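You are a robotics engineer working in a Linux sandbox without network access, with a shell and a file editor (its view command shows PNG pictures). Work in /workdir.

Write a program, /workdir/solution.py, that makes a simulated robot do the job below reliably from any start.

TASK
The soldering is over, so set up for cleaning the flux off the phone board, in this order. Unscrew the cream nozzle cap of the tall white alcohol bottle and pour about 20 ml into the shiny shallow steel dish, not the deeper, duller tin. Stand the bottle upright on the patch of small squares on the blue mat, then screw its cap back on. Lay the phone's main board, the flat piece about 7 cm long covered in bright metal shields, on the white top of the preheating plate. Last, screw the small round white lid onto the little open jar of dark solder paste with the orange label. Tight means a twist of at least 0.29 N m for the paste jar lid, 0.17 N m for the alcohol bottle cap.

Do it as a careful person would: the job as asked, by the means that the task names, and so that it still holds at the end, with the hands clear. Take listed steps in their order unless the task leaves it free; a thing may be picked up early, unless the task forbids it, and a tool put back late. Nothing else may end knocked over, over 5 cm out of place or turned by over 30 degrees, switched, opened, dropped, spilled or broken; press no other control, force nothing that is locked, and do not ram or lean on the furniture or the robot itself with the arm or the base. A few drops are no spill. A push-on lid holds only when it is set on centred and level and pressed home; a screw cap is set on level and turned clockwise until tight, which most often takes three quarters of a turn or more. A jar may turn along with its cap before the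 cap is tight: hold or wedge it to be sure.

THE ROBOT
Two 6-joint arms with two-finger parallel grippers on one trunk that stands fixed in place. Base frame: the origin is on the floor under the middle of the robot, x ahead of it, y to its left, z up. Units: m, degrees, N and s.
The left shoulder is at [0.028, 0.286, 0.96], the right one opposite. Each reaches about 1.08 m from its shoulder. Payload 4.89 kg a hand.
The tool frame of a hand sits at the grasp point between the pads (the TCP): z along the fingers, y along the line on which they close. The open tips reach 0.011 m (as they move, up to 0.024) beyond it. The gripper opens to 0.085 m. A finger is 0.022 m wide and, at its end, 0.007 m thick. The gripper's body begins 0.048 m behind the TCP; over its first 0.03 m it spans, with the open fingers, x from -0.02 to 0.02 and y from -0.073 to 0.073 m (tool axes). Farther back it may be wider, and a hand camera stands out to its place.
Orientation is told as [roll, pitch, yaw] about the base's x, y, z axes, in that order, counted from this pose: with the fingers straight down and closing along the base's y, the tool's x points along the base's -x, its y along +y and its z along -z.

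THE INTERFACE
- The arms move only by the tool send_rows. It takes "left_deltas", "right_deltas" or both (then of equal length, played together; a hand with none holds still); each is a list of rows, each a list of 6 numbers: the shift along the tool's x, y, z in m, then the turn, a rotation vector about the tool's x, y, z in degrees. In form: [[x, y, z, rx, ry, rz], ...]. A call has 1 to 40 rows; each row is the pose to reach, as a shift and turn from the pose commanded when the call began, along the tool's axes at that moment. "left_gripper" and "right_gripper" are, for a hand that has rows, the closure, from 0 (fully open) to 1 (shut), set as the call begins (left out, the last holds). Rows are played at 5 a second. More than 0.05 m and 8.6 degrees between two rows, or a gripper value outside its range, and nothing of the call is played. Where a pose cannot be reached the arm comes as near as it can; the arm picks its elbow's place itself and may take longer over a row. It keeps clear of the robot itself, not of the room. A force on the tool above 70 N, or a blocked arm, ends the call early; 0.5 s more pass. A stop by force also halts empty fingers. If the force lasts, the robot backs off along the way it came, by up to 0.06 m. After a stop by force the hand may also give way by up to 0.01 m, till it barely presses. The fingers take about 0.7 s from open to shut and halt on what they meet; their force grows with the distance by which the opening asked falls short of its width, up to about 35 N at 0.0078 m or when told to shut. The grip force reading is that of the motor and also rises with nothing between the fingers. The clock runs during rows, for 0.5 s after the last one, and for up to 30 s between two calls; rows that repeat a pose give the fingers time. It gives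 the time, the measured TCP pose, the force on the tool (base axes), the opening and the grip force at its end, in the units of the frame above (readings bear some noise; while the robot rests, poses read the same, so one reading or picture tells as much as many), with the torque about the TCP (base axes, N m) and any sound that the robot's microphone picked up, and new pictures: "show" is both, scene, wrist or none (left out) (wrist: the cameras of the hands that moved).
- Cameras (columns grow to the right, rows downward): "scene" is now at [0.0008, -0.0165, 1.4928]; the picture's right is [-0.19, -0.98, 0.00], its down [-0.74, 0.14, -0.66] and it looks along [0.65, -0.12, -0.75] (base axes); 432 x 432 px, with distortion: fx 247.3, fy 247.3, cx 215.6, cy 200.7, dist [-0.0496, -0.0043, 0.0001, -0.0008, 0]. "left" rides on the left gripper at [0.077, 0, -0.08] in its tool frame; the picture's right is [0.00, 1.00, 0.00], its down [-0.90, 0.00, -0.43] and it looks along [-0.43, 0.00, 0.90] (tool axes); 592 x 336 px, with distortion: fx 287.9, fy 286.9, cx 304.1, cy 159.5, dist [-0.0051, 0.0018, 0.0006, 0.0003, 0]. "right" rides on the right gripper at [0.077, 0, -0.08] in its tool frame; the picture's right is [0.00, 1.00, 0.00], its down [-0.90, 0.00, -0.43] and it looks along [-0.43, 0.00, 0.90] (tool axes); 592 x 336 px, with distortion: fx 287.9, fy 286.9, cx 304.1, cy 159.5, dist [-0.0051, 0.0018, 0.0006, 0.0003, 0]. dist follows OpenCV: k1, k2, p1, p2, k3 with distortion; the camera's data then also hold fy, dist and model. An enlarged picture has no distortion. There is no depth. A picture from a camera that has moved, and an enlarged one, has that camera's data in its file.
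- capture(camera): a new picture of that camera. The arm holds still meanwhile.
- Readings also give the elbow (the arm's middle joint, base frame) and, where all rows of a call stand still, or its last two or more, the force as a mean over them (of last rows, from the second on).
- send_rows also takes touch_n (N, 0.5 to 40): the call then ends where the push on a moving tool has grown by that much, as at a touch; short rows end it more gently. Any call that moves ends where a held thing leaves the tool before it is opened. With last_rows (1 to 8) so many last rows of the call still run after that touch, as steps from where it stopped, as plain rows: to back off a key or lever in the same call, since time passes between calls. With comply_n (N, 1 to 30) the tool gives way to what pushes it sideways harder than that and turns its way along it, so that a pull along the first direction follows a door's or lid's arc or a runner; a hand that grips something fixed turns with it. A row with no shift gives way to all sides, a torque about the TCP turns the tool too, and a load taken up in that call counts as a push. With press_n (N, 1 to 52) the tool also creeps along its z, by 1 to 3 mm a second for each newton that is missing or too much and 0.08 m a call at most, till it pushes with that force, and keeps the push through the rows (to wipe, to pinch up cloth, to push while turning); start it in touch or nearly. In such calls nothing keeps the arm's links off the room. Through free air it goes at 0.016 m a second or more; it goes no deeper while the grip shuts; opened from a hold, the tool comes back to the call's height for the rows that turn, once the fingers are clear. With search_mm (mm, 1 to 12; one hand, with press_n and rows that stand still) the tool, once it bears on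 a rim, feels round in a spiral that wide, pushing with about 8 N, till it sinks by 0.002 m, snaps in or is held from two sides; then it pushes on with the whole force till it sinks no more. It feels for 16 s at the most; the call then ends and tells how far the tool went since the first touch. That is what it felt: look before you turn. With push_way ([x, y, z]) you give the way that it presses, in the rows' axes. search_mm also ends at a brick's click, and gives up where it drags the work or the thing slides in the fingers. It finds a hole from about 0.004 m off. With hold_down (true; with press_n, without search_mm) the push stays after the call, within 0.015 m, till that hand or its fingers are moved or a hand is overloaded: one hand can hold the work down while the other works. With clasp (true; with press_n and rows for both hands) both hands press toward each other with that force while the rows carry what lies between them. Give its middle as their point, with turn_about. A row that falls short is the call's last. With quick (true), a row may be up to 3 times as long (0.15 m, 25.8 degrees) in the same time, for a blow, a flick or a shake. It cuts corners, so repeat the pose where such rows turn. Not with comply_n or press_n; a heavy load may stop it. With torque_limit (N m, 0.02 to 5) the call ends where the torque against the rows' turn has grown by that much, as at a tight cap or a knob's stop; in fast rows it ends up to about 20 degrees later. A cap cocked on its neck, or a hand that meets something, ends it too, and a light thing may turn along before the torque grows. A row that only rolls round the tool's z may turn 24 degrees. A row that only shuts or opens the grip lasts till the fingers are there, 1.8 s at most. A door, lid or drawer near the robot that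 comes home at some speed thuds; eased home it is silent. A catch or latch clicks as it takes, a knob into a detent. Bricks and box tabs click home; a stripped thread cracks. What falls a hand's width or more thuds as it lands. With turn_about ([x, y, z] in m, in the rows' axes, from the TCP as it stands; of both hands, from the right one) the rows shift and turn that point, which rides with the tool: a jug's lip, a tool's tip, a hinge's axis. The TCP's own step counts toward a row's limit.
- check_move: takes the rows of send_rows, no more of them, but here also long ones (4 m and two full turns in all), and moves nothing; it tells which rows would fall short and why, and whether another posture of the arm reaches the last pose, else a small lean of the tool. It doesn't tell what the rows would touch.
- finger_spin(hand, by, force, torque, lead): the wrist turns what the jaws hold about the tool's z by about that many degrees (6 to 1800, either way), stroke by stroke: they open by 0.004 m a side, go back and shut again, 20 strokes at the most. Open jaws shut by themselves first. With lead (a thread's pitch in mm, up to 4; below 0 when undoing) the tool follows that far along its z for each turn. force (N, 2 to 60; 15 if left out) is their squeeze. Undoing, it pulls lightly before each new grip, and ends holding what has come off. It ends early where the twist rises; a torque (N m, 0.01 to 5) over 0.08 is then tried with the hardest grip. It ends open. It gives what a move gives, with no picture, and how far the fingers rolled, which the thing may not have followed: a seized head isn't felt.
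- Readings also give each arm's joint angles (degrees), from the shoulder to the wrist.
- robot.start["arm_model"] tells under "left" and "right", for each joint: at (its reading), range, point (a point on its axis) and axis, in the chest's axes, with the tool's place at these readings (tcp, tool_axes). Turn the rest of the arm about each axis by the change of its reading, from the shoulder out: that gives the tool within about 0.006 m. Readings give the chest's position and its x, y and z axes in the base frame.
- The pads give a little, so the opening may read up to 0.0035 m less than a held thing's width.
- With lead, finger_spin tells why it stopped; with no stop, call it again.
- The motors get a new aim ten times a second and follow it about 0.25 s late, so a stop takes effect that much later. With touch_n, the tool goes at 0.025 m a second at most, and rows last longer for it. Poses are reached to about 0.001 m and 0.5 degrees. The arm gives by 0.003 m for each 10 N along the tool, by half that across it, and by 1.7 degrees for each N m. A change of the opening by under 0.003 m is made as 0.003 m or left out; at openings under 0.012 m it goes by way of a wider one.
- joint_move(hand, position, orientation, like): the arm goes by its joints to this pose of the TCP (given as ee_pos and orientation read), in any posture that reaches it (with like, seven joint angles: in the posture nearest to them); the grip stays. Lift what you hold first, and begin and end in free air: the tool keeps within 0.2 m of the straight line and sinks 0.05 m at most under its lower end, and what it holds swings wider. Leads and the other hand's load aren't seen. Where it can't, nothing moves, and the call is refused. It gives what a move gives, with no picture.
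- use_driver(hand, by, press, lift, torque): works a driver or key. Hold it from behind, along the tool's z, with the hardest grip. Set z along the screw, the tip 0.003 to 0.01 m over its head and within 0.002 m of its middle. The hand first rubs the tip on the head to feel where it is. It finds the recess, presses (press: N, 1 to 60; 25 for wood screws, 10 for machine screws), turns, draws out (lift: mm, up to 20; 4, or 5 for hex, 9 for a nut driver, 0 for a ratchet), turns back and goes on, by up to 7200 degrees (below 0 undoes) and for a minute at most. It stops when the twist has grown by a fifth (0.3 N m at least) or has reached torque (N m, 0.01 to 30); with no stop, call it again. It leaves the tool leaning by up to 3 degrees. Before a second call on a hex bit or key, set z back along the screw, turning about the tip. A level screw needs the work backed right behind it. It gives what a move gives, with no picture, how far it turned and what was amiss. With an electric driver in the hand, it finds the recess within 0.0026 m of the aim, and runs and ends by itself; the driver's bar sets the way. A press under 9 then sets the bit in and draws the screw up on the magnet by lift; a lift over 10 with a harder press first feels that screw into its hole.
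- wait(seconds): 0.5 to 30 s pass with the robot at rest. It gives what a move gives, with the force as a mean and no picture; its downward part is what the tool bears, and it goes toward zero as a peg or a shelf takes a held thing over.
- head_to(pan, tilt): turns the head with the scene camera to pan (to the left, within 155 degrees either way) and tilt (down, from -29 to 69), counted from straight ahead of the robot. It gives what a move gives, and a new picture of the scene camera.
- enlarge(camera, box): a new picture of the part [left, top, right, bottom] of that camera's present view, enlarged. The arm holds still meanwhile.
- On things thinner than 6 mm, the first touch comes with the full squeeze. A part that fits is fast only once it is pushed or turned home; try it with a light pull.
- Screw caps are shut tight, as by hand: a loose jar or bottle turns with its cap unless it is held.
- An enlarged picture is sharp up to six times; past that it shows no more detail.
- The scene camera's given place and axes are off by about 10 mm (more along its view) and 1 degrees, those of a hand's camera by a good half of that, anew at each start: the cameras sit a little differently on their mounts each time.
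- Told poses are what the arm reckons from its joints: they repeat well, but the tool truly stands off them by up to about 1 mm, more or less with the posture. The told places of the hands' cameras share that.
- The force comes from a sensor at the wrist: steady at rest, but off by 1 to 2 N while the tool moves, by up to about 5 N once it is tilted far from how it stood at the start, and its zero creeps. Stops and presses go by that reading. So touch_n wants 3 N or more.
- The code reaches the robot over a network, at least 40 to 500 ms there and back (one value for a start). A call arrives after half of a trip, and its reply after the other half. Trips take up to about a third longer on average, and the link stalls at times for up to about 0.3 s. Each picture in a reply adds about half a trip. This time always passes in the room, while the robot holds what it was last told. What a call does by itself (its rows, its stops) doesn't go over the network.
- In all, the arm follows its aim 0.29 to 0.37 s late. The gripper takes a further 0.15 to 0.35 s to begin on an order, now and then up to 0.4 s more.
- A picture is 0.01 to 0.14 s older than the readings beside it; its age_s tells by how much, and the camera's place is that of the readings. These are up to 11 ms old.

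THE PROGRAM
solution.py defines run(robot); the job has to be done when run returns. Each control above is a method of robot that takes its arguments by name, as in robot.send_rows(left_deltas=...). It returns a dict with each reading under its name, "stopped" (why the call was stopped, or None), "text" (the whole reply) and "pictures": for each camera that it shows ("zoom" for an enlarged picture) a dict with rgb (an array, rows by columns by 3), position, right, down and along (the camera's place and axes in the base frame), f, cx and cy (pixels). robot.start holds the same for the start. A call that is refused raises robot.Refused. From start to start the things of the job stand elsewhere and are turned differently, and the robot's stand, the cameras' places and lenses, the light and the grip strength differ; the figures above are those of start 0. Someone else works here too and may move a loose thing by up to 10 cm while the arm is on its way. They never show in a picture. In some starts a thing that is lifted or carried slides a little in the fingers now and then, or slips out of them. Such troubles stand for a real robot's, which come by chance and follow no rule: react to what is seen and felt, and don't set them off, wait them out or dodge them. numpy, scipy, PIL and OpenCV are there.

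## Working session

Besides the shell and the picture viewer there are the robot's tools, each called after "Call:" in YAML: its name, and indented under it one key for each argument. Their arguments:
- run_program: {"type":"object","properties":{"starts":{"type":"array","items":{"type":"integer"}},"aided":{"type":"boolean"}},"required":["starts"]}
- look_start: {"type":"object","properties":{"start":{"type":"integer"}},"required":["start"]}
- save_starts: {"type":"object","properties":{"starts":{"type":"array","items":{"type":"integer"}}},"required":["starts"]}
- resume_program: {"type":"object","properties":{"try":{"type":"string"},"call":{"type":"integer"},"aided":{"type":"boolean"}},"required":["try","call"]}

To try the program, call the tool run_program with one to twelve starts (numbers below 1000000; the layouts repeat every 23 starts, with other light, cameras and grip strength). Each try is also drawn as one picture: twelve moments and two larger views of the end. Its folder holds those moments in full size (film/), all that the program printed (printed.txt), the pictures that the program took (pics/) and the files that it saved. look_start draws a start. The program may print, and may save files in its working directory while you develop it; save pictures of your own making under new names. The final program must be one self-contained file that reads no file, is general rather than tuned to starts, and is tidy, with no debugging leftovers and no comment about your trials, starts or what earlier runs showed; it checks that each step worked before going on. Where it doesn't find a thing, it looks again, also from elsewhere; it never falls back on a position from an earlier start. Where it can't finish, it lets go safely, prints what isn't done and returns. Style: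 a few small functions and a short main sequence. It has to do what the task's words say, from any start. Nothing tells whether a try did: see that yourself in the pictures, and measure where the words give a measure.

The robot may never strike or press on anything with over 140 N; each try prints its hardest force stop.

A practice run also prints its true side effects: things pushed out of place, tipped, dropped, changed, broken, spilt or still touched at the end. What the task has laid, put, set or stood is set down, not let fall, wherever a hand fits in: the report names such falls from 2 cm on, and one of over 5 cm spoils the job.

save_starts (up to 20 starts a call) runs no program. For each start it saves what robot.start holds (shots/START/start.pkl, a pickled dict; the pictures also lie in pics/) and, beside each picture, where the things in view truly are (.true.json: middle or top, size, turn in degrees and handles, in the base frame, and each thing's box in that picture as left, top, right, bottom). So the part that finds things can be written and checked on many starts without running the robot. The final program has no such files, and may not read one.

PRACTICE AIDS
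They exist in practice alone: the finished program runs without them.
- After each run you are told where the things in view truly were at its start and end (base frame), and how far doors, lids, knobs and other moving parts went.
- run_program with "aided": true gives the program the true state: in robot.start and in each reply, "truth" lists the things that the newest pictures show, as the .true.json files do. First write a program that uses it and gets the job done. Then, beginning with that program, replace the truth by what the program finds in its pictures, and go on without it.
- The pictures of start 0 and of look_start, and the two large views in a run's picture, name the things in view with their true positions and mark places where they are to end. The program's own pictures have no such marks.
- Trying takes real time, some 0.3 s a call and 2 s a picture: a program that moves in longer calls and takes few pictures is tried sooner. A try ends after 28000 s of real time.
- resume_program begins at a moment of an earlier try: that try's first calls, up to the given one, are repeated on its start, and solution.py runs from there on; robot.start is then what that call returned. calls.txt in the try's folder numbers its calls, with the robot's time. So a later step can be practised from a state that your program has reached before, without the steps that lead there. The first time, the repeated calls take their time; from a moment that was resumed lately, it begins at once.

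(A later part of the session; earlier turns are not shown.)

View /workdir/runs/011_start1/film.png

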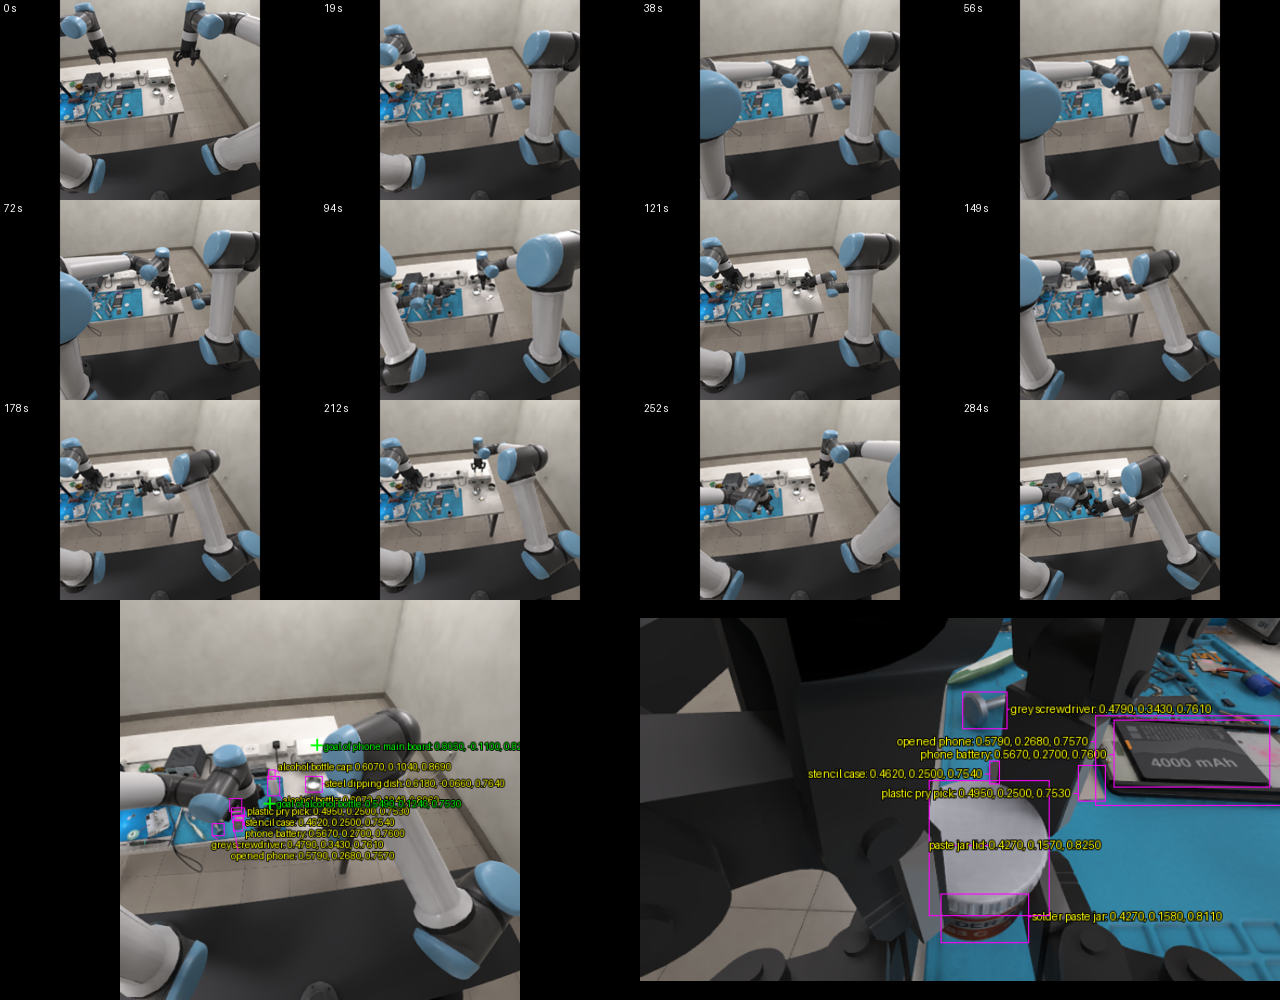

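```bash
cd /workdir && ls && ls dev runs && cat dev/plib.py && cat dev/p7.py
```

```text
dev
pics
runs
shots
solution.py
start0
dev:
d1.py
d2.py
d3.py
kin.py
lg.py
m.png
m2.png
mk.sh
mont.py
p1.py
p2.py
p3.py
p4.py
p5.py
p6.py
p7.py
plib.py
truth.py
vis.py

runs:
003_start3
004_start0
005_start0
006_start0
007_start0
008_start0
009_start0
010_start0
011_start0
011_start1
import numpy as np, cv2, pickle, json
from scipy.spatial.transform import Rotation as Rot
np.set_printoptions(precision=4, suppress=True, linewidth=200)
DOWN = np.diag([-1.0, 1.0, -1.0])
Z = np.array([0, 0, 1.0])
def rot(axis, deg): return Rot.from_rotvec(np.radians(deg) * np.asarray(axis, float)).as_matrix()
def down(yaw=0): return rot(Z, yaw) @ DOWN
def side(az, dec):
    """fingers point along azimuth az, dec degrees below level, camera on top"""
    a, d = np.radians([az, dec])
    z = np.array([np.cos(a)*np.cos(d), np.sin(a)*np.cos(d), -np.sin(d)])
    x = np.array([np.cos(a)*np.sin(d), np.sin(a)*np.sin(d), np.cos(d)])
    return np.column_stack([x, np.cross(z, x), z])
class Bot:
    def __init__(s, robot):
        s.r = robot; s.last = robot.start; s.T = {}; s.n = 0; s.note(robot.start); s.cmd = {h: s.pose(h) for h in ('left','right')}
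    def note(s, rep):
        if 'left_ee_pos' in rep: s.last = rep
        tr = rep.get('truth')
        if tr:
            for t in (tr['things'] if isinstance(tr, dict) and 'things' in tr else tr):
                if isinstance(t, dict): s.T[t['name']] = t
        return rep
    def call(s, name, **k):
        s.n += 1
        return s.note(getattr(s.r, name)(**k))
    def pose(s, h):
        return np.array(s.last[h+'_ee_pos']), Rot.from_euler('xyz', s.last[h+'_orientation'], degrees=True).as_matrix() @ DOWN
    def rows(s, h, p, R, step=0.04, turn=7):
        p0, R0 = s.cmd[h]
        p = p0 if p is None else np.asarray(p, float); R = R0 if R is None else R
        e0, e1 = (Rot.from_matrix(M @ DOWN).as_euler('xyz', degrees=True) for M in (R0, R))
        mid = -25 if h == 'left' else 15
        e0[2], e1[2] = ((e[2]-mid+180) % 360-180+mid for e in (e0, e1))
        n = min(40, max(1, int(np.ceil(max(np.linalg.norm(p-p0)/step, np.linalg.norm(e1-e0)/turn)))))
        return [np.r_[R0.T @ (p-p0)*t, Rot.from_matrix(R0.T @ Rot.from_euler('xyz', e0+(e1-e0)*t, degrees=True).as_matrix() @ DOWN).as_rotvec(degrees=True)].tolist() for t in np.arange(1, n+1)/n]
    def move(s, h, p=None, R=None, step=0.04, turn=7, grip=None, hold=0, **k):
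        rows = s.rows(h, p, R, step, turn); rows = (rows + [rows[-1]]*hold)[:40]
        return s.rel(h, rows, grip, **k)
    def sync(s, h, wait=0.5):
        if wait: s.call('wait', seconds=wait)
        s.cmd[h] = s.pose(h)
    def rel(s, h, rows, grip=None, **k):
        k[h+'_deltas'] = [list(map(float, r)) for r in rows]
        if grip is not None: k[h+'_gripper'] = float(np.clip(1-grip/0.085, 0, 1))
        rep = s.call('send_rows', **k)
        if rep['stopped'] and 'as much as' not in rep['stopped']: print('   stopped', s.n, rep['stopped'][:130])
        if rep['stopped'] or 'press_n' in k or 'comply_n' in k: s.cmd[h] = s.pose(h)
        else:
            p, R = s.cmd[h]; r = np.array(rows[-1], float)
            s.cmd[h] = p + R @ r[:3], R @ Rot.from_rotvec(r[3:], degrees=True).as_matrix()
            m = s.pose(h)
            if np.linalg.norm(m[0]-s.cmd[h][0]) > 0.007 or np.linalg.norm(m[1]-s.cmd[h][1]) > 0.08:
                s.extra(rep); s.show(h); raise RuntimeError(f'fell short {s.cmd[h][0]}')
        if rep['stopped'] and ('blocked' in rep['stopped'] or 'limit' in rep['stopped']): s.show(h); raise RuntimeError(rep['stopped'])
        return rep
    def path(s, h, poses, **k):
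        p0, R0 = s.cmd[h]
        return s.rel(h, [np.r_[R0.T @ (p-p0), Rot.from_matrix(R0.T @ R).as_rotvec(degrees=True)] for p, R in poses], **k)
    def spin(s, h, **k):
        rep = s.call('finger_spin', hand=h, **k); s.extra(rep); s.show(h, 'spin'); s.cmd[h] = s.pose(h); return rep
    def tr(s, *names):
        print('     T', [[v for k, v in s.T.get(n, {}).items() if k not in ('size','name','foot_top_z')] for n in names])
    def grip(s, h, w, n=1): return s.rel(h, [[0]*6]*n, grip=w)
    def show(s, h, tag=''):
        L = s.last
        print(s.n, tag, h, 't', L['t'], L[h+'_ee_pos'], L[h+'_orientation'], 'F', L[h+'_force'], 'T', L[h+'_torque'], 'w', L[h+'_grip_width'], L[h+'_finger_force'])
    def extra(s, rep):
        print('   |', ' | '.join(l for l in rep['text'].split('\n') if not l.startswith(('left_', 'right_', 'chest', 'head', 't:', 'truth')))[:1500])
    def c(s, n): t = s.T[n]; return np.array(t.get('centre', t.get('top')))
def zoom(b, cam, P, half):
    p, R = b.pose(cam); c = p+R@[0.077,0,-0.08]; A = np.array([[0,1,0],[-.9017,0,-.4324],[-.4324,0,.9017]])@R.T
    q = A@(np.array(P)-c); u = 304+288*q[0]/q[2]; v = 160+287*q[1]/q[2]; h = 288*half/q[2]
    return b.call('enlarge', camera=cam, box=[max(0,int(u-h)), max(0,int(v-h)), min(592,int(u+h)), min(336,int(v+h))])
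NAMES = ['alcohol bottle','alcohol bottle cap','steel dipping dish','phone main board','solder paste jar','paste jar lid']
class Log(Bot):
    def __init__(s, robot): s.log = []; s.shots = []; s.tag = ''; super().__init__(robot)
    def call(s, name, **k):
        rep = super().call(name, **k)
        s.log.append(dict(n=s.n, name=name, tag=s.tag, **{a: v for a, v in rep.items() if a not in ('pictures','text')}))
        if 'sound' in rep['text'] or 'heard' in rep['text']: print(s.n, s.tag, end=''); s.extra(rep)
        return rep
def reach(w): return -0.0332+np.sqrt(0.0573**2-(w/2-0.0065)**2)
def natural(h, P, dec):
    s = 1 if h == 'right' else -1; d = np.array(P[:2])-[0.06, -0.42*s]
    return np.degrees(np.arctan2(d[1], d[0])+s*np.arccos((0.127+0.25*np.cos(np.radians(dec)))/np.linalg.norm(d)))
def hd(az): return np.array([np.cos(np.radians(az)), np.sin(np.radians(az)), 0])
def at(P, z): return np.array([P[0], P[1], z])
def screw(b, C, z, yc, w, limit, n=8, span=45):
    z = b.cmd['left'][0][2]
    for k in range(n):
        if k:
            b.grip('left', w+0.009); b.move('left', at(C, z), down(yc+span), turn=8.5); b.grip('left', 0)
        t0 = b.last['left_torque'][2]; f0 = b.last['left_force'][2]
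        r = b.path('left', [(at(C, z-0.002-a/360*0.0035), down(yc+span-a)) for a in np.linspace(0, 2*span, 19)], torque_limit=limit); b.show('left', f'screw t0 {t0} f0 {f0}')
        z = b.pose('left')[0][2]
        if r['stopped']:
            for i in range(3): b.rel('left', [[0,0,0,0,0,2],[0,0,0,0,0,4]]); b.show('left', 'more'); b.tr(*NAMES[:2], *NAMES[4:])
            return True
        b.move('left', at(C, z)); b.tr(*NAMES[:2], *NAMES[4:])
def run(robot):
    b = Log(robot)
    try: job(b)
    finally: pickle.dump(b.log, open('log.pkl', 'wb'))
def job(b):
    G = b.c('mat screw grid'); PL = b.c('preheating plate top'); DEC = 24
    b.tag = 'survey'
    b.move('left', [0.52, 0.28, 1.05], down(-90), show='wrist')
    b.move('right', [0.6, -0.05, 1.04], side(180, 64.4), show='wrist')
    b.tag = 'to bottle'
    B = b.c('alcohol bottle'); az = natural('right', B, DEC) - (18 if B[0]-G[0] > 0.05 else 0); R = side(az, DEC); f = hd(az)
    b.move('right', at(B-0.1*f, 0.98), down(az-180)); b.move('right', at(B-0.1*f, 0.92), R, show='wrist')
    for i in range(3):
        B = b.c('alcohol bottle'); b.move('right', at(B-0.07*f, 0.92)); b.move('right', at(B-0.07*f, 0.83), grip=0.065, show='wrist')
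        if np.linalg.norm(B-b.c('alcohol bottle')) < 0.003: break
        print('bottle moved'); b.move('right', at(B-0.07*f, 0.92))
    b.tag = 'grasp bottle'
    b.move('right', at(B-0.008*f, 0.806), step=0.015); b.grip('right', 0); b.show('right'); b.call('capture', camera='right')
    yc = az-180; b.tag = 'unscrew'
    b.move('left', at(B, 0.98), down(yc), grip=0.036); b.move('left', at(B, 0.92), step=0.02, show='wrist')
    z = 0.870
    for k in range(8):
        b.move('left', at(B, z), down(yc-45), step=0.012); b.grip('left', 0); z += 0.0007
        b.move('left', at(B, z), down(yc+45), turn=6, show='wrist'); b.show('left', 'unscrew'); b.tr('alcohol bottle cap', 'alcohol bottle')
        r = b.move('left', at(B, z+0.008), step=0.001, touch_n=4)
        if not r['stopped']: break
        b.move('left', at(B, z)); b.grip('left', 0.033)
    zoff = z; b.tag = 'lift cap'
    b.move('left', at(B, 0.92), step=0.015, show='wrist'); b.show('left'); b.tr('alcohol bottle cap')
    b.call('capture', camera='scene'); D = b.c('steel dipping dish'); b.tag = 'cap away'
    al = natural('left', D+[0,0.2,0], 25); V = D-0.2*hd(al)
    b.move('left', at(B+0.1*f, 0.95), down(yc)); b.move('left', at(V, 0.95), side(al, 25), show='wrist')
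    b.tag = 'lift bottle'; p0, R0 = b.cmd['right']; lip0 = at(B, 0.856)+0.009*f
    b.move('right', p0+0.045*Z, step=0.015, show='wrist'); b.tr('alcohol bottle')
    D = b.c('steel dipping dish'); ap = natural('right', D, DEC)-10; g = hd(ap)
    def pose(th):
        Q = rot(np.cross(Z, g), th) @ rot(Z, ap-az); t = np.radians(th)
        lip = at(D, 0.795+max(0.106*np.cos(t), 0)+0.0105*np.sin(t)) - 0.008*g
        return lip+Q@(p0-lip0), Q@R0
    b.move('right', *pose(0), step=0.025, show='wrist'); b.tr('alcohol bottle')
    b.move('left', at(V, 0.83), show='wrist'); b.tag = 'pour'
    D = b.c('steel dipping dish'); b.move('right', *pose(0), step=0.025)
    b.path('right', [pose(t) for t in range(5, 61, 5)], show='wrist'); b.tr('alcohol bottle'); zoom(b, 'left', D, 0.04)
    for th in (70, 75, 80, 83, 86):
        b.path('right', [pose(th-2), pose(th-1), pose(th)]); b.call('wait', seconds=2); zoom(b, 'left', D, 0.04)
    b.path('right', [pose(t) for t in range(84, -1, -6)], show='wrist'); b.tr('alcohol bottle')
    b.tag = 'stand'; b.move('left', at(V, 0.98)); b.move('left', [0.52, G[1]+0.2, 1.0], down(-90), show='both')
    J = b.c('solder paste jar'); S = G+[0.06 if J[0] < G[0] else -0.06, -0.02 if J[1] > G[1]-0.01 else 0.0, 0]
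    a2 = natural('right', S, DEC)-15; f2 = hd(a2); yc = a2-180
    b.move('right', at(S-0.008*f2, 0.853), side(a2, DEC), step=0.025, show='wrist'); b.tr('alcohol bottle')
    b.move('right', at(S-0.008*f2, 0.82), step=0.01); b.move('right', at(S-0.008*f2, 0.80), step=0.001, touch_n=4, show='wrist'); b.show('right'); b.tr('alcohol bottle')
    b.tag = 'recap'; B = b.c('alcohol bottle')
    b.move('left', at(B, 0.96), down(yc+45)); b.move('left', at(B, 0.90), step=0.02, show='wrist'); b.tr('alcohol bottle cap', 'alcohol bottle')
    b.move('left', at(B, 0.865), step=0.001, touch_n=4); b.show('left', zoff); b.call('capture', camera='right'); b.tr('alcohol bottle cap')
    screw(b, B, 0, yc, 0.0245, 0.26); b.call('capture', camera='right'); b.tr('alcohol bottle cap', 'alcohol bottle')
    b.grip('left', 0.04); b.move('left', at(B, 0.96), step=0.02); b.move('left', [0.52, G[1]+0.2, 1.0], down(-90))
    b.grip('right', 0.065); b.move('right', at(S-0.07*f2, 0.84), step=0.015); b.move('right', at(S-0.12*f2, 0.98))
    b.tag = 'to board'; b.move('right', at(b.c('phone main board'), 1.0), down(0), show='wrist')
    for i in range(3):
        P = b.c('phone main board'); y = (b.T['phone main board']['yaw']+90+90) % 180-90
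        b.move('right', at(P, 0.93), down(y), grip=0.052); b.move('right', at(P, 0.83), show='wrist')
        if np.linalg.norm(P-b.c('phone main board')) < 0.003: break
        print('board moved')
    b.tag = 'board'; b.move('right', at(P, 0.78), step=0.015); b.move('right', at(P, 0.765), step=0.001, touch_n=4); b.sync('right')
    b.move('right', b.cmd['right'][0]+Z*(reach(0.04)-reach(0.052)+0.0001)); b.grip('right', 0); b.show('right', 'board')
    b.move('right', at(P, 0.79), step=0.006, show='wrist'); b.tr('phone main board')
    b.move('right', at(P, 0.875), step=0.02); b.move('right', at(PL, 0.875), down(0), step=0.03, show='wrist'); b.tr('phone main board'); b.show('right')
    b.move('right', at(PL, 0.845), step=0.001, touch_n=4); b.show('right'); b.grip('right', 0.055); b.move('right', at(PL, 0.92), step=0.02, show='wrist'); b.tr('phone main board')
    b.move('right', [0.55, -0.25, 0.98], down(-90))
    b.tag = 'to lid'; b.call('capture', camera='left')
    for i in range(3):
        L = b.c('paste jar lid'); y = np.degrees(np.arctan2(*(B-L)[1::-1])); y = (y+200) % 360-200
        b.move('left', at(L, 0.95), down(y), grip=0.048); b.move('left', at(L, 0.83), show='wrist')
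        if np.linalg.norm(L-b.c('paste jar lid')) < 0.003: break
        print('lid moved')
    b.tag = 'lid'; b.move('left', at(L, 0.7772), step=0.012); b.grip('left', 0); b.show('left')
    b.move('left', at(L, 0.825), step=0.012, show='wrist'); b.tr('paste jar lid')
    J = b.c('solder paste jar'); y = np.degrees(np.arctan2(*(B-J)[1::-1])); y = max((y+270) % 360-270, -150)
    b.move('left', at(L, 0.92)); b.move('left', at(J, 0.92), down(y+30), show='wrist'); J = b.c('solder paste jar')
    b.move('left', at(J, 0.82), step=0.02, show='wrist'); b.tr('paste jar lid', 'solder paste jar')
    b.move('left', at(J, 0.80), step=0.001, touch_n=4); b.show('left')
    screw(b, J, 0, y, 0.0355, 0.3, n=2, span=30); b.tag = 'lift jar'
    p = b.cmd['left'][0]; b.move('left', p+0.025*Z, step=0.008, show='wrist'); b.tr('paste jar lid', 'solder paste jar')
    W = at([min(B[0]-0.11, J[0]) if J[0] < B[0] else max(B[0]+0.11, J[0]), J[1]], p[2]+0.04); a3 = 90; f3 = hd(a3)
    b.move('left', W, step=0.02); b.move('left', W, down(-90+40), show='wrist'); b.tr('paste jar lid', 'solder paste jar')
    b.move('right', at(W-0.08*f3, 0.93), side(a3, 22)); b.move('right', at(W-0.08*f3, 0.82), grip=0.055, show='wrist')
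    b.move('right', at(W-0.011*f3, W[2]-0.043), step=0.012, show='wrist'); b.grip('right', 0); b.show('right'); b.show('left'); b.tag = 'tighten'
    b.call('enlarge', camera='scene', box=[120, 150, 260, 290])
    screw(b, W, 0, -90, 0.0355, 0.42, span=40); b.call('capture', camera='right'); b.tr('paste jar lid', 'solder paste jar')
    b.grip('right', 0.055); b.move('right', at(W-0.08*f3, 0.83), step=0.015); b.move('right', at(W-0.15*f3, 0.95)); b.tag = 'jar back'
    b.move('left', W, down(y)); b.move('left', at(J, 0.815), step=0.02); b.move('left', at(J, 0.79), step=0.001, touch_n=4); b.grip('left', 0.05)
    b.move('left', at(J, 0.96), step=0.02, show='wrist'); b.tr('paste jar lid', 'solder paste jar')
```

```bash
cd /workdir && cat dev/mk.sh dev/lg.py dev/kin.py dev/truth.py dev/vis.py dev/mont.py; cat runs/011_start1/printed.txt
```

```text
#!/bin/bash
cat /workdir/dev/plib.py "$@" > /workdir/solution.py
import sys
from kin import *
L=pickle.load(open(f'/workdir/runs/{sys.argv[1]}/log.pkl','rb'))
N={'alcohol bottle':'right','alcohol bottle cap':'left','steel dipping dish':None,'phone main board':'right','solder paste jar':'left','paste jar lid':'left'}
D=np.diag([-1.,1,-1]); last={}
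for r in L:
    T={t['name']:t for t in r.get('truth') or []}
    for n,h in N.items():
        if n not in T or 'left_ee_pos' not in r: continue
        c=np.array(T[n]['centre']); rel=None
        if h and r[h+'_finger_force']>10 and r[h+'_grip_width']>0.005:
            R=Rot.from_euler('xyz',r[h+'_orientation'],degrees=True).as_matrix()@D; rel=R.T@(c-r[h+'_ee_pos'])
            if np.linalg.norm(rel)>0.045: rel=None
        if n in last:
            c0,rel0,n0,ti=last[n]
            if rel is not None and rel0 is not None:
                if np.linalg.norm(rel-rel0)>0.0018 or (abs(T[n]['tilt']-ti)>2 and abs(r[h+'_orientation'][1])<1 and ti<30): print('slide',n,n0,r['n'],r['tag'],r['t'],rel0*1000,rel*1000,ti,T[n]['tilt'])
            elif np.linalg.norm(c-c0)>0.004 and rel is None: print('moved',n,n0,r['n'],r['tag'],r['t'],c0,c,T[n]['tilt'],'L',r['left_ee_pos'],'R',r['right_ee_pos'])
        last[n]=c,rel,r['n'],T[n]['tilt']
    if r['stopped'] and 'as much' not in r['stopped'] and 'torque grew' not in r['stopped']: print('stop',r['n'],r['tag'],r['stopped'][:90],'L',r['left_ee_pos'],'R',r['right_ee_pos'])
    for k in r:
        if 'sound' in k or 'heard' in k: print(r['n'],k,r[k])
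import numpy as np, pickle
from scipy.spatial.transform import Rotation as Rot
np.set_printoptions(precision=4, suppress=True, linewidth=200)
M=pickle.load(open('/workdir/shots/0/start.pkl','rb'))['arm_model']
def fk(h,q):
    m=M[h]; P=np.array(m['point']+[m['tcp']]); A=np.array(m['axis'])
    for j in range(7):
        if j==2: continue
        R=Rot.from_rotvec(np.radians(q[j]-m['at'][j])*A[j]); P[j+1:]=P[j]+R.apply(P[j+1:]-P[j]); 
        if j<6: A[j+1:]=R.apply(A[j+1:])
    return P+[0,0,0.96]
import json,glob,pickle
def truth(s):
    T={}
    for f in glob.glob(f'/workdir/shots/{s}/pics/*.true.json'):
        for t in json.load(open(f))['things']:
            T[t['name']]=t
    return T
def start(s): return pickle.load(open(f'/workdir/shots/{s}/start.pkl','rb'))
import numpy as np, cv2, json, glob
from PIL import Image
from mont import mont
np.set_printoptions(precision=4, suppress=True, linewidth=200)
def load(f):
    p=json.load(open(f[:-4]+'.json')); p['rgb']=np.array(Image.open(f).convert('RGB'))
    for k in ('position','right','down','along','dist'):
        if k in p: p[k]=np.array(p[k],float)
    return p
def proj(p,P):
    Q=(np.asarray(P,float)-p['position'])@np.array([p['right'],p['down'],p['along']]).T
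    x,y=Q[...,0]/Q[...,2],Q[...,1]/Q[...,2]
    if 'dist' in p:
        k1,k2,p1,p2,k3=p['dist']; r=x*x+y*y; s=1+r*(k1+r*(k2+r*k3))
        x,y=x*s+2*p1*x*y+p2*(r+2*x*x), y*s+p1*(r+2*y*y)+2*p2*x*y
    return np.stack([p['f']*x+p['cx'],p.get('fy',p['f'])*y+p['cy']],-1)
def ray(p,u,v): return p['along']+(u-p['cx'])/p['f']*p['right']+(v-p['cy'])/p.get('fy',p['f'])*p['down']
def onz(p,u,v,z): d=ray(p,u,v); return p['position']+d*(z-p['position'][2])/d[2]
def circ(c,r,z,n=90): a=np.linspace(0,2*np.pi,n); return np.stack([c[0]+r*np.cos(a),c[1]+r*np.sin(a),z+0*a],-1)
def draw(p,curves,k=3,box=None):
    im=cv2.resize(p['rgb'],None,fx=k,fy=k,interpolation=cv2.INTER_CUBIC)
    for C in curves:
        for u,v in proj(p,C): cv2.circle(im,(int((u+.5)*k),int((v+.5)*k)),1,(255,0,0),-1)
    if box: im=im[box[1]*k:box[3]*k,box[0]*k:box[2]*k]
    return im
def samp(p,P):
    uv=proj(p,P).astype(np.float32); return cv2.remap(p['rgb'].astype(np.float32),uv[...,0],uv[...,1],cv2.INTER_LINEAR)
import sys
from PIL import Image, ImageDraw
def mont(files, out, cols=3, h=336):
    ims=[Image.open(f).convert('RGB') if isinstance(f,str) else Image.fromarray(f) for f in files]
    ims=[i.resize((int(i.width*h/i.height),h),Image.LANCZOS) for i in ims]
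    for i,f in zip(ims,files):
        if isinstance(f,str): ImageDraw.Draw(i).text((3,3),'/'.join(f.split('/')[-3::2]),fill=(255,0,0))
    rows=[ims[i:i+cols] for i in range(0,len(ims),cols)]
    W=Image.new('RGB',(max(sum(i.width for i in r) for r in rows),h*len(rows)))
    for y,r in enumerate(rows):
        x=0
        for i in r: W.paste(i,(x,y*h)); x+=i.width
    W.save(out)
if __name__=='__main__':
    mont(sys.argv[3:], '/workdir/dev/m.png', int(sys.argv[1]), int(sys.argv[2]))
8  right t 19.4 [0.4983, -0.1029, 0.806] [0.3, 66.0, -94.0] F [-1.0, -1.4, 0.8] T [-0.07, -0.09, -0.14] w 0.0384 42.4
14 unscrew left t 31.2 [0.4996, -0.0961, 0.8713] [0.2, -0.3, -49.3] F [3.0, -0.2, -0.4] T [-0.05, -0.09, 0.0] w 0.024 42.8
     T [[[0.498, -0.096, 0.866], -126.0, 0], [[0.499, -0.096, 0.803], 145.0, 0]]
20 unscrew left t 43.3 [0.4988, -0.0959, 0.8718] [0.0, -0.2, -49.1] F [2.5, 0.1, -0.4] T [-0.07, -0.33, -0.02] w 0.025 42.8
     T [[[0.497, -0.096, 0.868], -35.0, 1], [[0.498, -0.096, 0.804], 145.0, 0]]
26 unscrew left t 55.7 [0.4982, -0.0961, 0.8723] [0.0, 0.2, -49.6] F [0.0, 2.9, 0.0] T [-0.22, -0.02, -0.02] w 0.024 43.0
     T [[[0.498, -0.097, 0.87], 55.0, 1], [[0.498, -0.096, 0.804], 145.0, 1]]
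32 unscrew left t 68.3 [0.4987, -0.0963, 0.8721] [-0.3, 0.4, -49.0] F [-0.9, 0.9, -0.9] T [-0.01, -0.1, 0.03] w 0.0243 43.0
     T [[[0.498, -0.097, 0.871], 146.0, 1], [[0.498, -0.096, 0.806], 145.0, 1]]
34  left t 72.1 [0.4992, -0.0966, 0.9196] [-0.3, 0.3, -49.1] F [0.1, -0.4, -0.7] T [0.04, 0.02, 0.0] w 0.0243 42.9
     T [[[0.499, -0.097, 0.919], 146.0, 1]]
     T [[[0.497, -0.096, 0.851], 145.0, 1]]
     T [[[0.613, -0.083, 0.852], 139.0, 1]]
     T [[[0.607, -0.123, 0.843], 153.0, 59]]
     T [[[0.614, -0.084, 0.852], 134.0, 1]]
     T [[[0.607, 0.104, 0.856], 145.0, 1]]
64  right t 129.7 [0.6077, 0.0973, 0.8093] [0.6, 66.6, -88.6] F [-1.1, -1.4, 2.2] T [-0.18, -0.08, -0.13] w 0.0381 41.1
     T [[[0.607, 0.104, 0.806], 145.0, 1]]
     T [[[0.607, 0.102, 0.9], 160.0, 2], [[0.607, 0.104, 0.806], 145.0, 1]]
67 0.8728000000000001 left t 140.6 [0.607, 0.1039, 0.8705] [0.3, 0.0, -44.1] F [-0.2, 0.8, 0.3] T [-0.16, -0.23, 0.03] w 0.024 42.7
     T [[[0.607, 0.103, 0.872], 160.0, 1]]
69 screw t0 0.03 f0 0.3 left t 146.4 [0.6068, 0.1045, 0.8693] [-0.4, -0.2, -134.0] F [2.2, 0.1, 3.1] T [-0.06, -0.06, 0.04] w 0.024 42.8
     T [[[0.607, 0.104, 0.806], 145.0, 1], [[0.606, 0.103, 0.871], 70.0, 1], [[0.427, 0.158, 0.769], 32.0, 3], [[0.52, 0.19, 0.757], -90.0, 0]]
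74 screw t0 0.05 f0 -0.4 left t 157.3 [0.6074, 0.1048, 0.8683] [-0.8, 0.3, -133.7] F [2.6, 2.1, 3.5] T [0.18, -0.04, 0.03] w 0.025 42.6
     T [[[0.607, 0.103, 0.806], 145.0, 1], [[0.606, 0.103, 0.87], -20.0, 1], [[0.427, 0.158, 0.769], 32.0, 3], [[0.52, 0.19, 0.757], -90.0, 0]]
   stopped 79 stopped in row 12 (left hand): the torque grew by the amount asked; the commanded pose is now the measured one
79 screw t0 0.03 f0 -1.0 left t 167.7 [0.6073, 0.1049, 0.8677] [-0.2, 0.4, -90.0] F [1.5, 1.1, 0.0] T [-0.07, 0.05, -0.09] w 0.024 42.8
80 more left t 169.1 [0.6073, 0.1049, 0.8676] [-0.2, 0.4, -93.4] F [-0.1, -0.1, -0.6] T [-0.01, -0.02, 0.18] w 0.024 42.6
     T [[[0.607, 0.103, 0.806], 144.0, 1], [[0.607, 0.102, 0.869], -69.0, 1], [[0.427, 0.158, 0.769], 32.0, 3], [[0.52, 0.19, 0.757], -90.0, 0]]
81 more left t 170.2 [0.6075, 0.1048, 0.8676] [-0.3, 0.4, -97.2] F [-0.2, 0.1, -0.1] T [-0.04, -0.02, 0.18] w 0.024 43.5
     T [[[0.607, 0.103, 0.806], 144.0, 1], [[0.607, 0.102, 0.869], -73.0, 1], [[0.427, 0.158, 0.769], 32.0, 3], [[0.52, 0.19, 0.757], -90.0, 0]]
82 more left t 171.3 [0.6076, 0.1048, 0.8676] [-0.3, 0.4, -101.0] F [-0.6, 0.6, -1.0] T [-0.13, -0.05, 0.18] w 0.024 42.3
     T [[[0.607, 0.103, 0.806], 144.0, 1], [[0.607, 0.102, 0.869], -77.0, 1], [[0.427, 0.158, 0.769], 32.0, 3], [[0.52, 0.19, 0.757], -90.0, 0]]
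     T [[[0.607, 0.102, 0.869], -77.0, 1], [[0.607, 0.103, 0.806], 144.0, 1]]
97 board right t 198.6 [0.5462, -0.1755, 0.7739] [-0.2, 0.0, -51.5] F [-0.8, 0.6, 4.9] T [-0.05, -0.01, 0.0] w 0.0 34.2
     T [[[0.539, -0.093, 0.751], -135.0, 0]]
     T [[[0.539, -0.093, 0.751], -135.0, 0]]
100  right t 204.2 [0.8049, -0.1093, 0.8745] [-0.1, 0.1, 0.2] F [-0.5, -0.3, -0.4] T [0.02, -0.06, 0.02] w 0.0 34.8
101  right t 210.2 [0.8051, -0.109, 0.8529] [-0.1, -0.1, 0.2] F [0.1, -0.4, 0.9] T [0.01, 0.04, 0.0] w 0.0 33.1
     T [[[0.539, -0.093, 0.751], -135.0, 0]]
109  left t 224.1 [0.5201, 0.1884, 0.7764] [0.0, -0.3, -44.1] F [0.0, 0.1, 0.3] T [-0.01, -0.01, 0.01] w 0.0358 43.4
     T [[[0.519, 0.188, 0.808], -92.0, 9]]
     T [[[0.426, 0.154, 0.803], -35.0, 7], [[0.427, 0.158, 0.769], 32.0, 3]]
114  left t 234.8 [0.4273, 0.1555, 0.808] [-0.1, -0.3, 14.0] F [0.1, 0.5, 1.3] T [-0.08, -0.05, 0.01] w 0.0358 42.8
115 screw t0 0.01 f0 1.3 left t 239.3 [0.4266, 0.1581, 0.805] [-0.2, 0.0, -46.9] F [0.7, 0.9, 0.1] T [-0.18, 0.08, 0.03] w 0.0358 42.8
     T [[[0.607, 0.104, 0.806], 144.0, 0], [[0.607, 0.104, 0.869], -77.0, 0], [[0.427, 0.158, 0.769], 28.0, 3], [[0.426, 0.158, 0.79], -96.0, 7]]
120 screw t0 0.02 f0 0.2 left t 249.6 [0.4279, 0.157, 0.8049] [-0.2, -0.2, -46.8] F [1.1, -1.7, 6.9] T [-0.3, 0.19, 0.05] w 0.0358 43.0
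     T [[[0.607, 0.104, 0.806], 144.0, 0], [[0.607, 0.104, 0.869], -77.0, 0], [[0.427, 0.157, 0.77], 19.0, 3], [[0.428, 0.156, 0.786], -159.0, 3]]
     T [[[0.427, 0.157, 0.81], -159.0, 3], [[0.427, 0.157, 0.794], 19.0, 3]]
     T [[[0.428, 0.156, 0.825], -162.0, 3], [[0.427, 0.157, 0.809], 16.0, 3]]
128  right t 261.4 [0.4259, 0.1467, 0.8034] [-0.2, 68.0, -90.2] F [1.7, -1.7, 1.2] T [-0.17, -0.09, -0.18] w 0.0333 42.6
128  left t 261.4 [0.4262, 0.1581, 0.8444] [-0.1, 0.3, -50.0] F [-2.9, 0.7, -1.0] T [-0.06, 0.12, -0.01] w 0.0358 42.7
130 screw t0 -0.01 f0 -1.0 left t 266.0 [0.4266, 0.1583, 0.8428] [-1.4, -0.5, -129.8] F [-2.7, 1.1, 2.9] T [0.29, 0.55, 0.04] w 0.0358 42.8
     T [[[0.607, 0.104, 0.806], 144.0, 0], [[0.607, 0.104, 0.869], -77.0, 0], [[0.425, 0.158, 0.809], 16.0, 3], [[0.425, 0.157, 0.824], 118.0, 2]]
135 screw t0 0.03 f0 0.1 left t 277.6 [0.4262, 0.1573, 0.8408] [-1.1, -0.6, -129.9] F [-3.5, -1.8, 4.4] T [0.05, 0.62, 0.05] w 0.0358 42.5
     T [[[0.607, 0.104, 0.806], 144.0, 0], [[0.607, 0.104, 0.869], -77.0, 0], [[0.426, 0.158, 0.808], 16.0, 2], [[0.426, 0.158, 0.822], 38.0, 1]]
   stopped 139 stopped in row 1 (right hand): the arm was blocked (forearm on something outside); the commanded pose is now the measured one
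139  left t 284.4 [0.4277, 0.1575, 0.8429] [-0.5, 0.1, -49.5] F [-1.2, 0.6, 0.8] T [-0.07, -0.07, 0.01] w 0.0358 42.7
Traceback (most recent call last):
  File "solution.py", line 103, in run
    try: job(b)
         ~~~^^^
  File "solution.py", line 189, in job
    screw(b, W, 0, -90, 0.0355, 0.42, span=40); b.call('capture', camera='right'); b.tr('paste jar lid', 'solder paste jar')
    ~~~~~^^^^^^^^^^^^^^^^^^^^^^^^^^^^^^^^^^^^^
  File "solution.py", line 93, in screw
    b.grip('left', w+0.009); b.move('left', at(C, z), down(yc+span), turn=8.5); b.grip('left', 0)
                                                                                ~~~~~~^^^^^^^^^^^
  File "solution.py", line 64, in grip
    def grip(s, h, w, n=1): return s.rel(h, [[0]*6]*n, grip=w)
                                   ~~~~~^^^^^^^^^^^^^^^^^^^^^^
  File "solution.py", line 55, in rel
    if rep['stopped'] and ('blocked' in rep['stopped'] or 'limit' in rep['stopped']): s.show(h); raise RuntimeError(rep['stopped'])
                                                                                                 ^^^^^^^^^^^^^^^^^^^^^^^^^^^^^^^^^^
RuntimeError: stopped in row 1 (right hand): the arm was blocked (forearm on something outside); the commanded pose is now the measured one
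```

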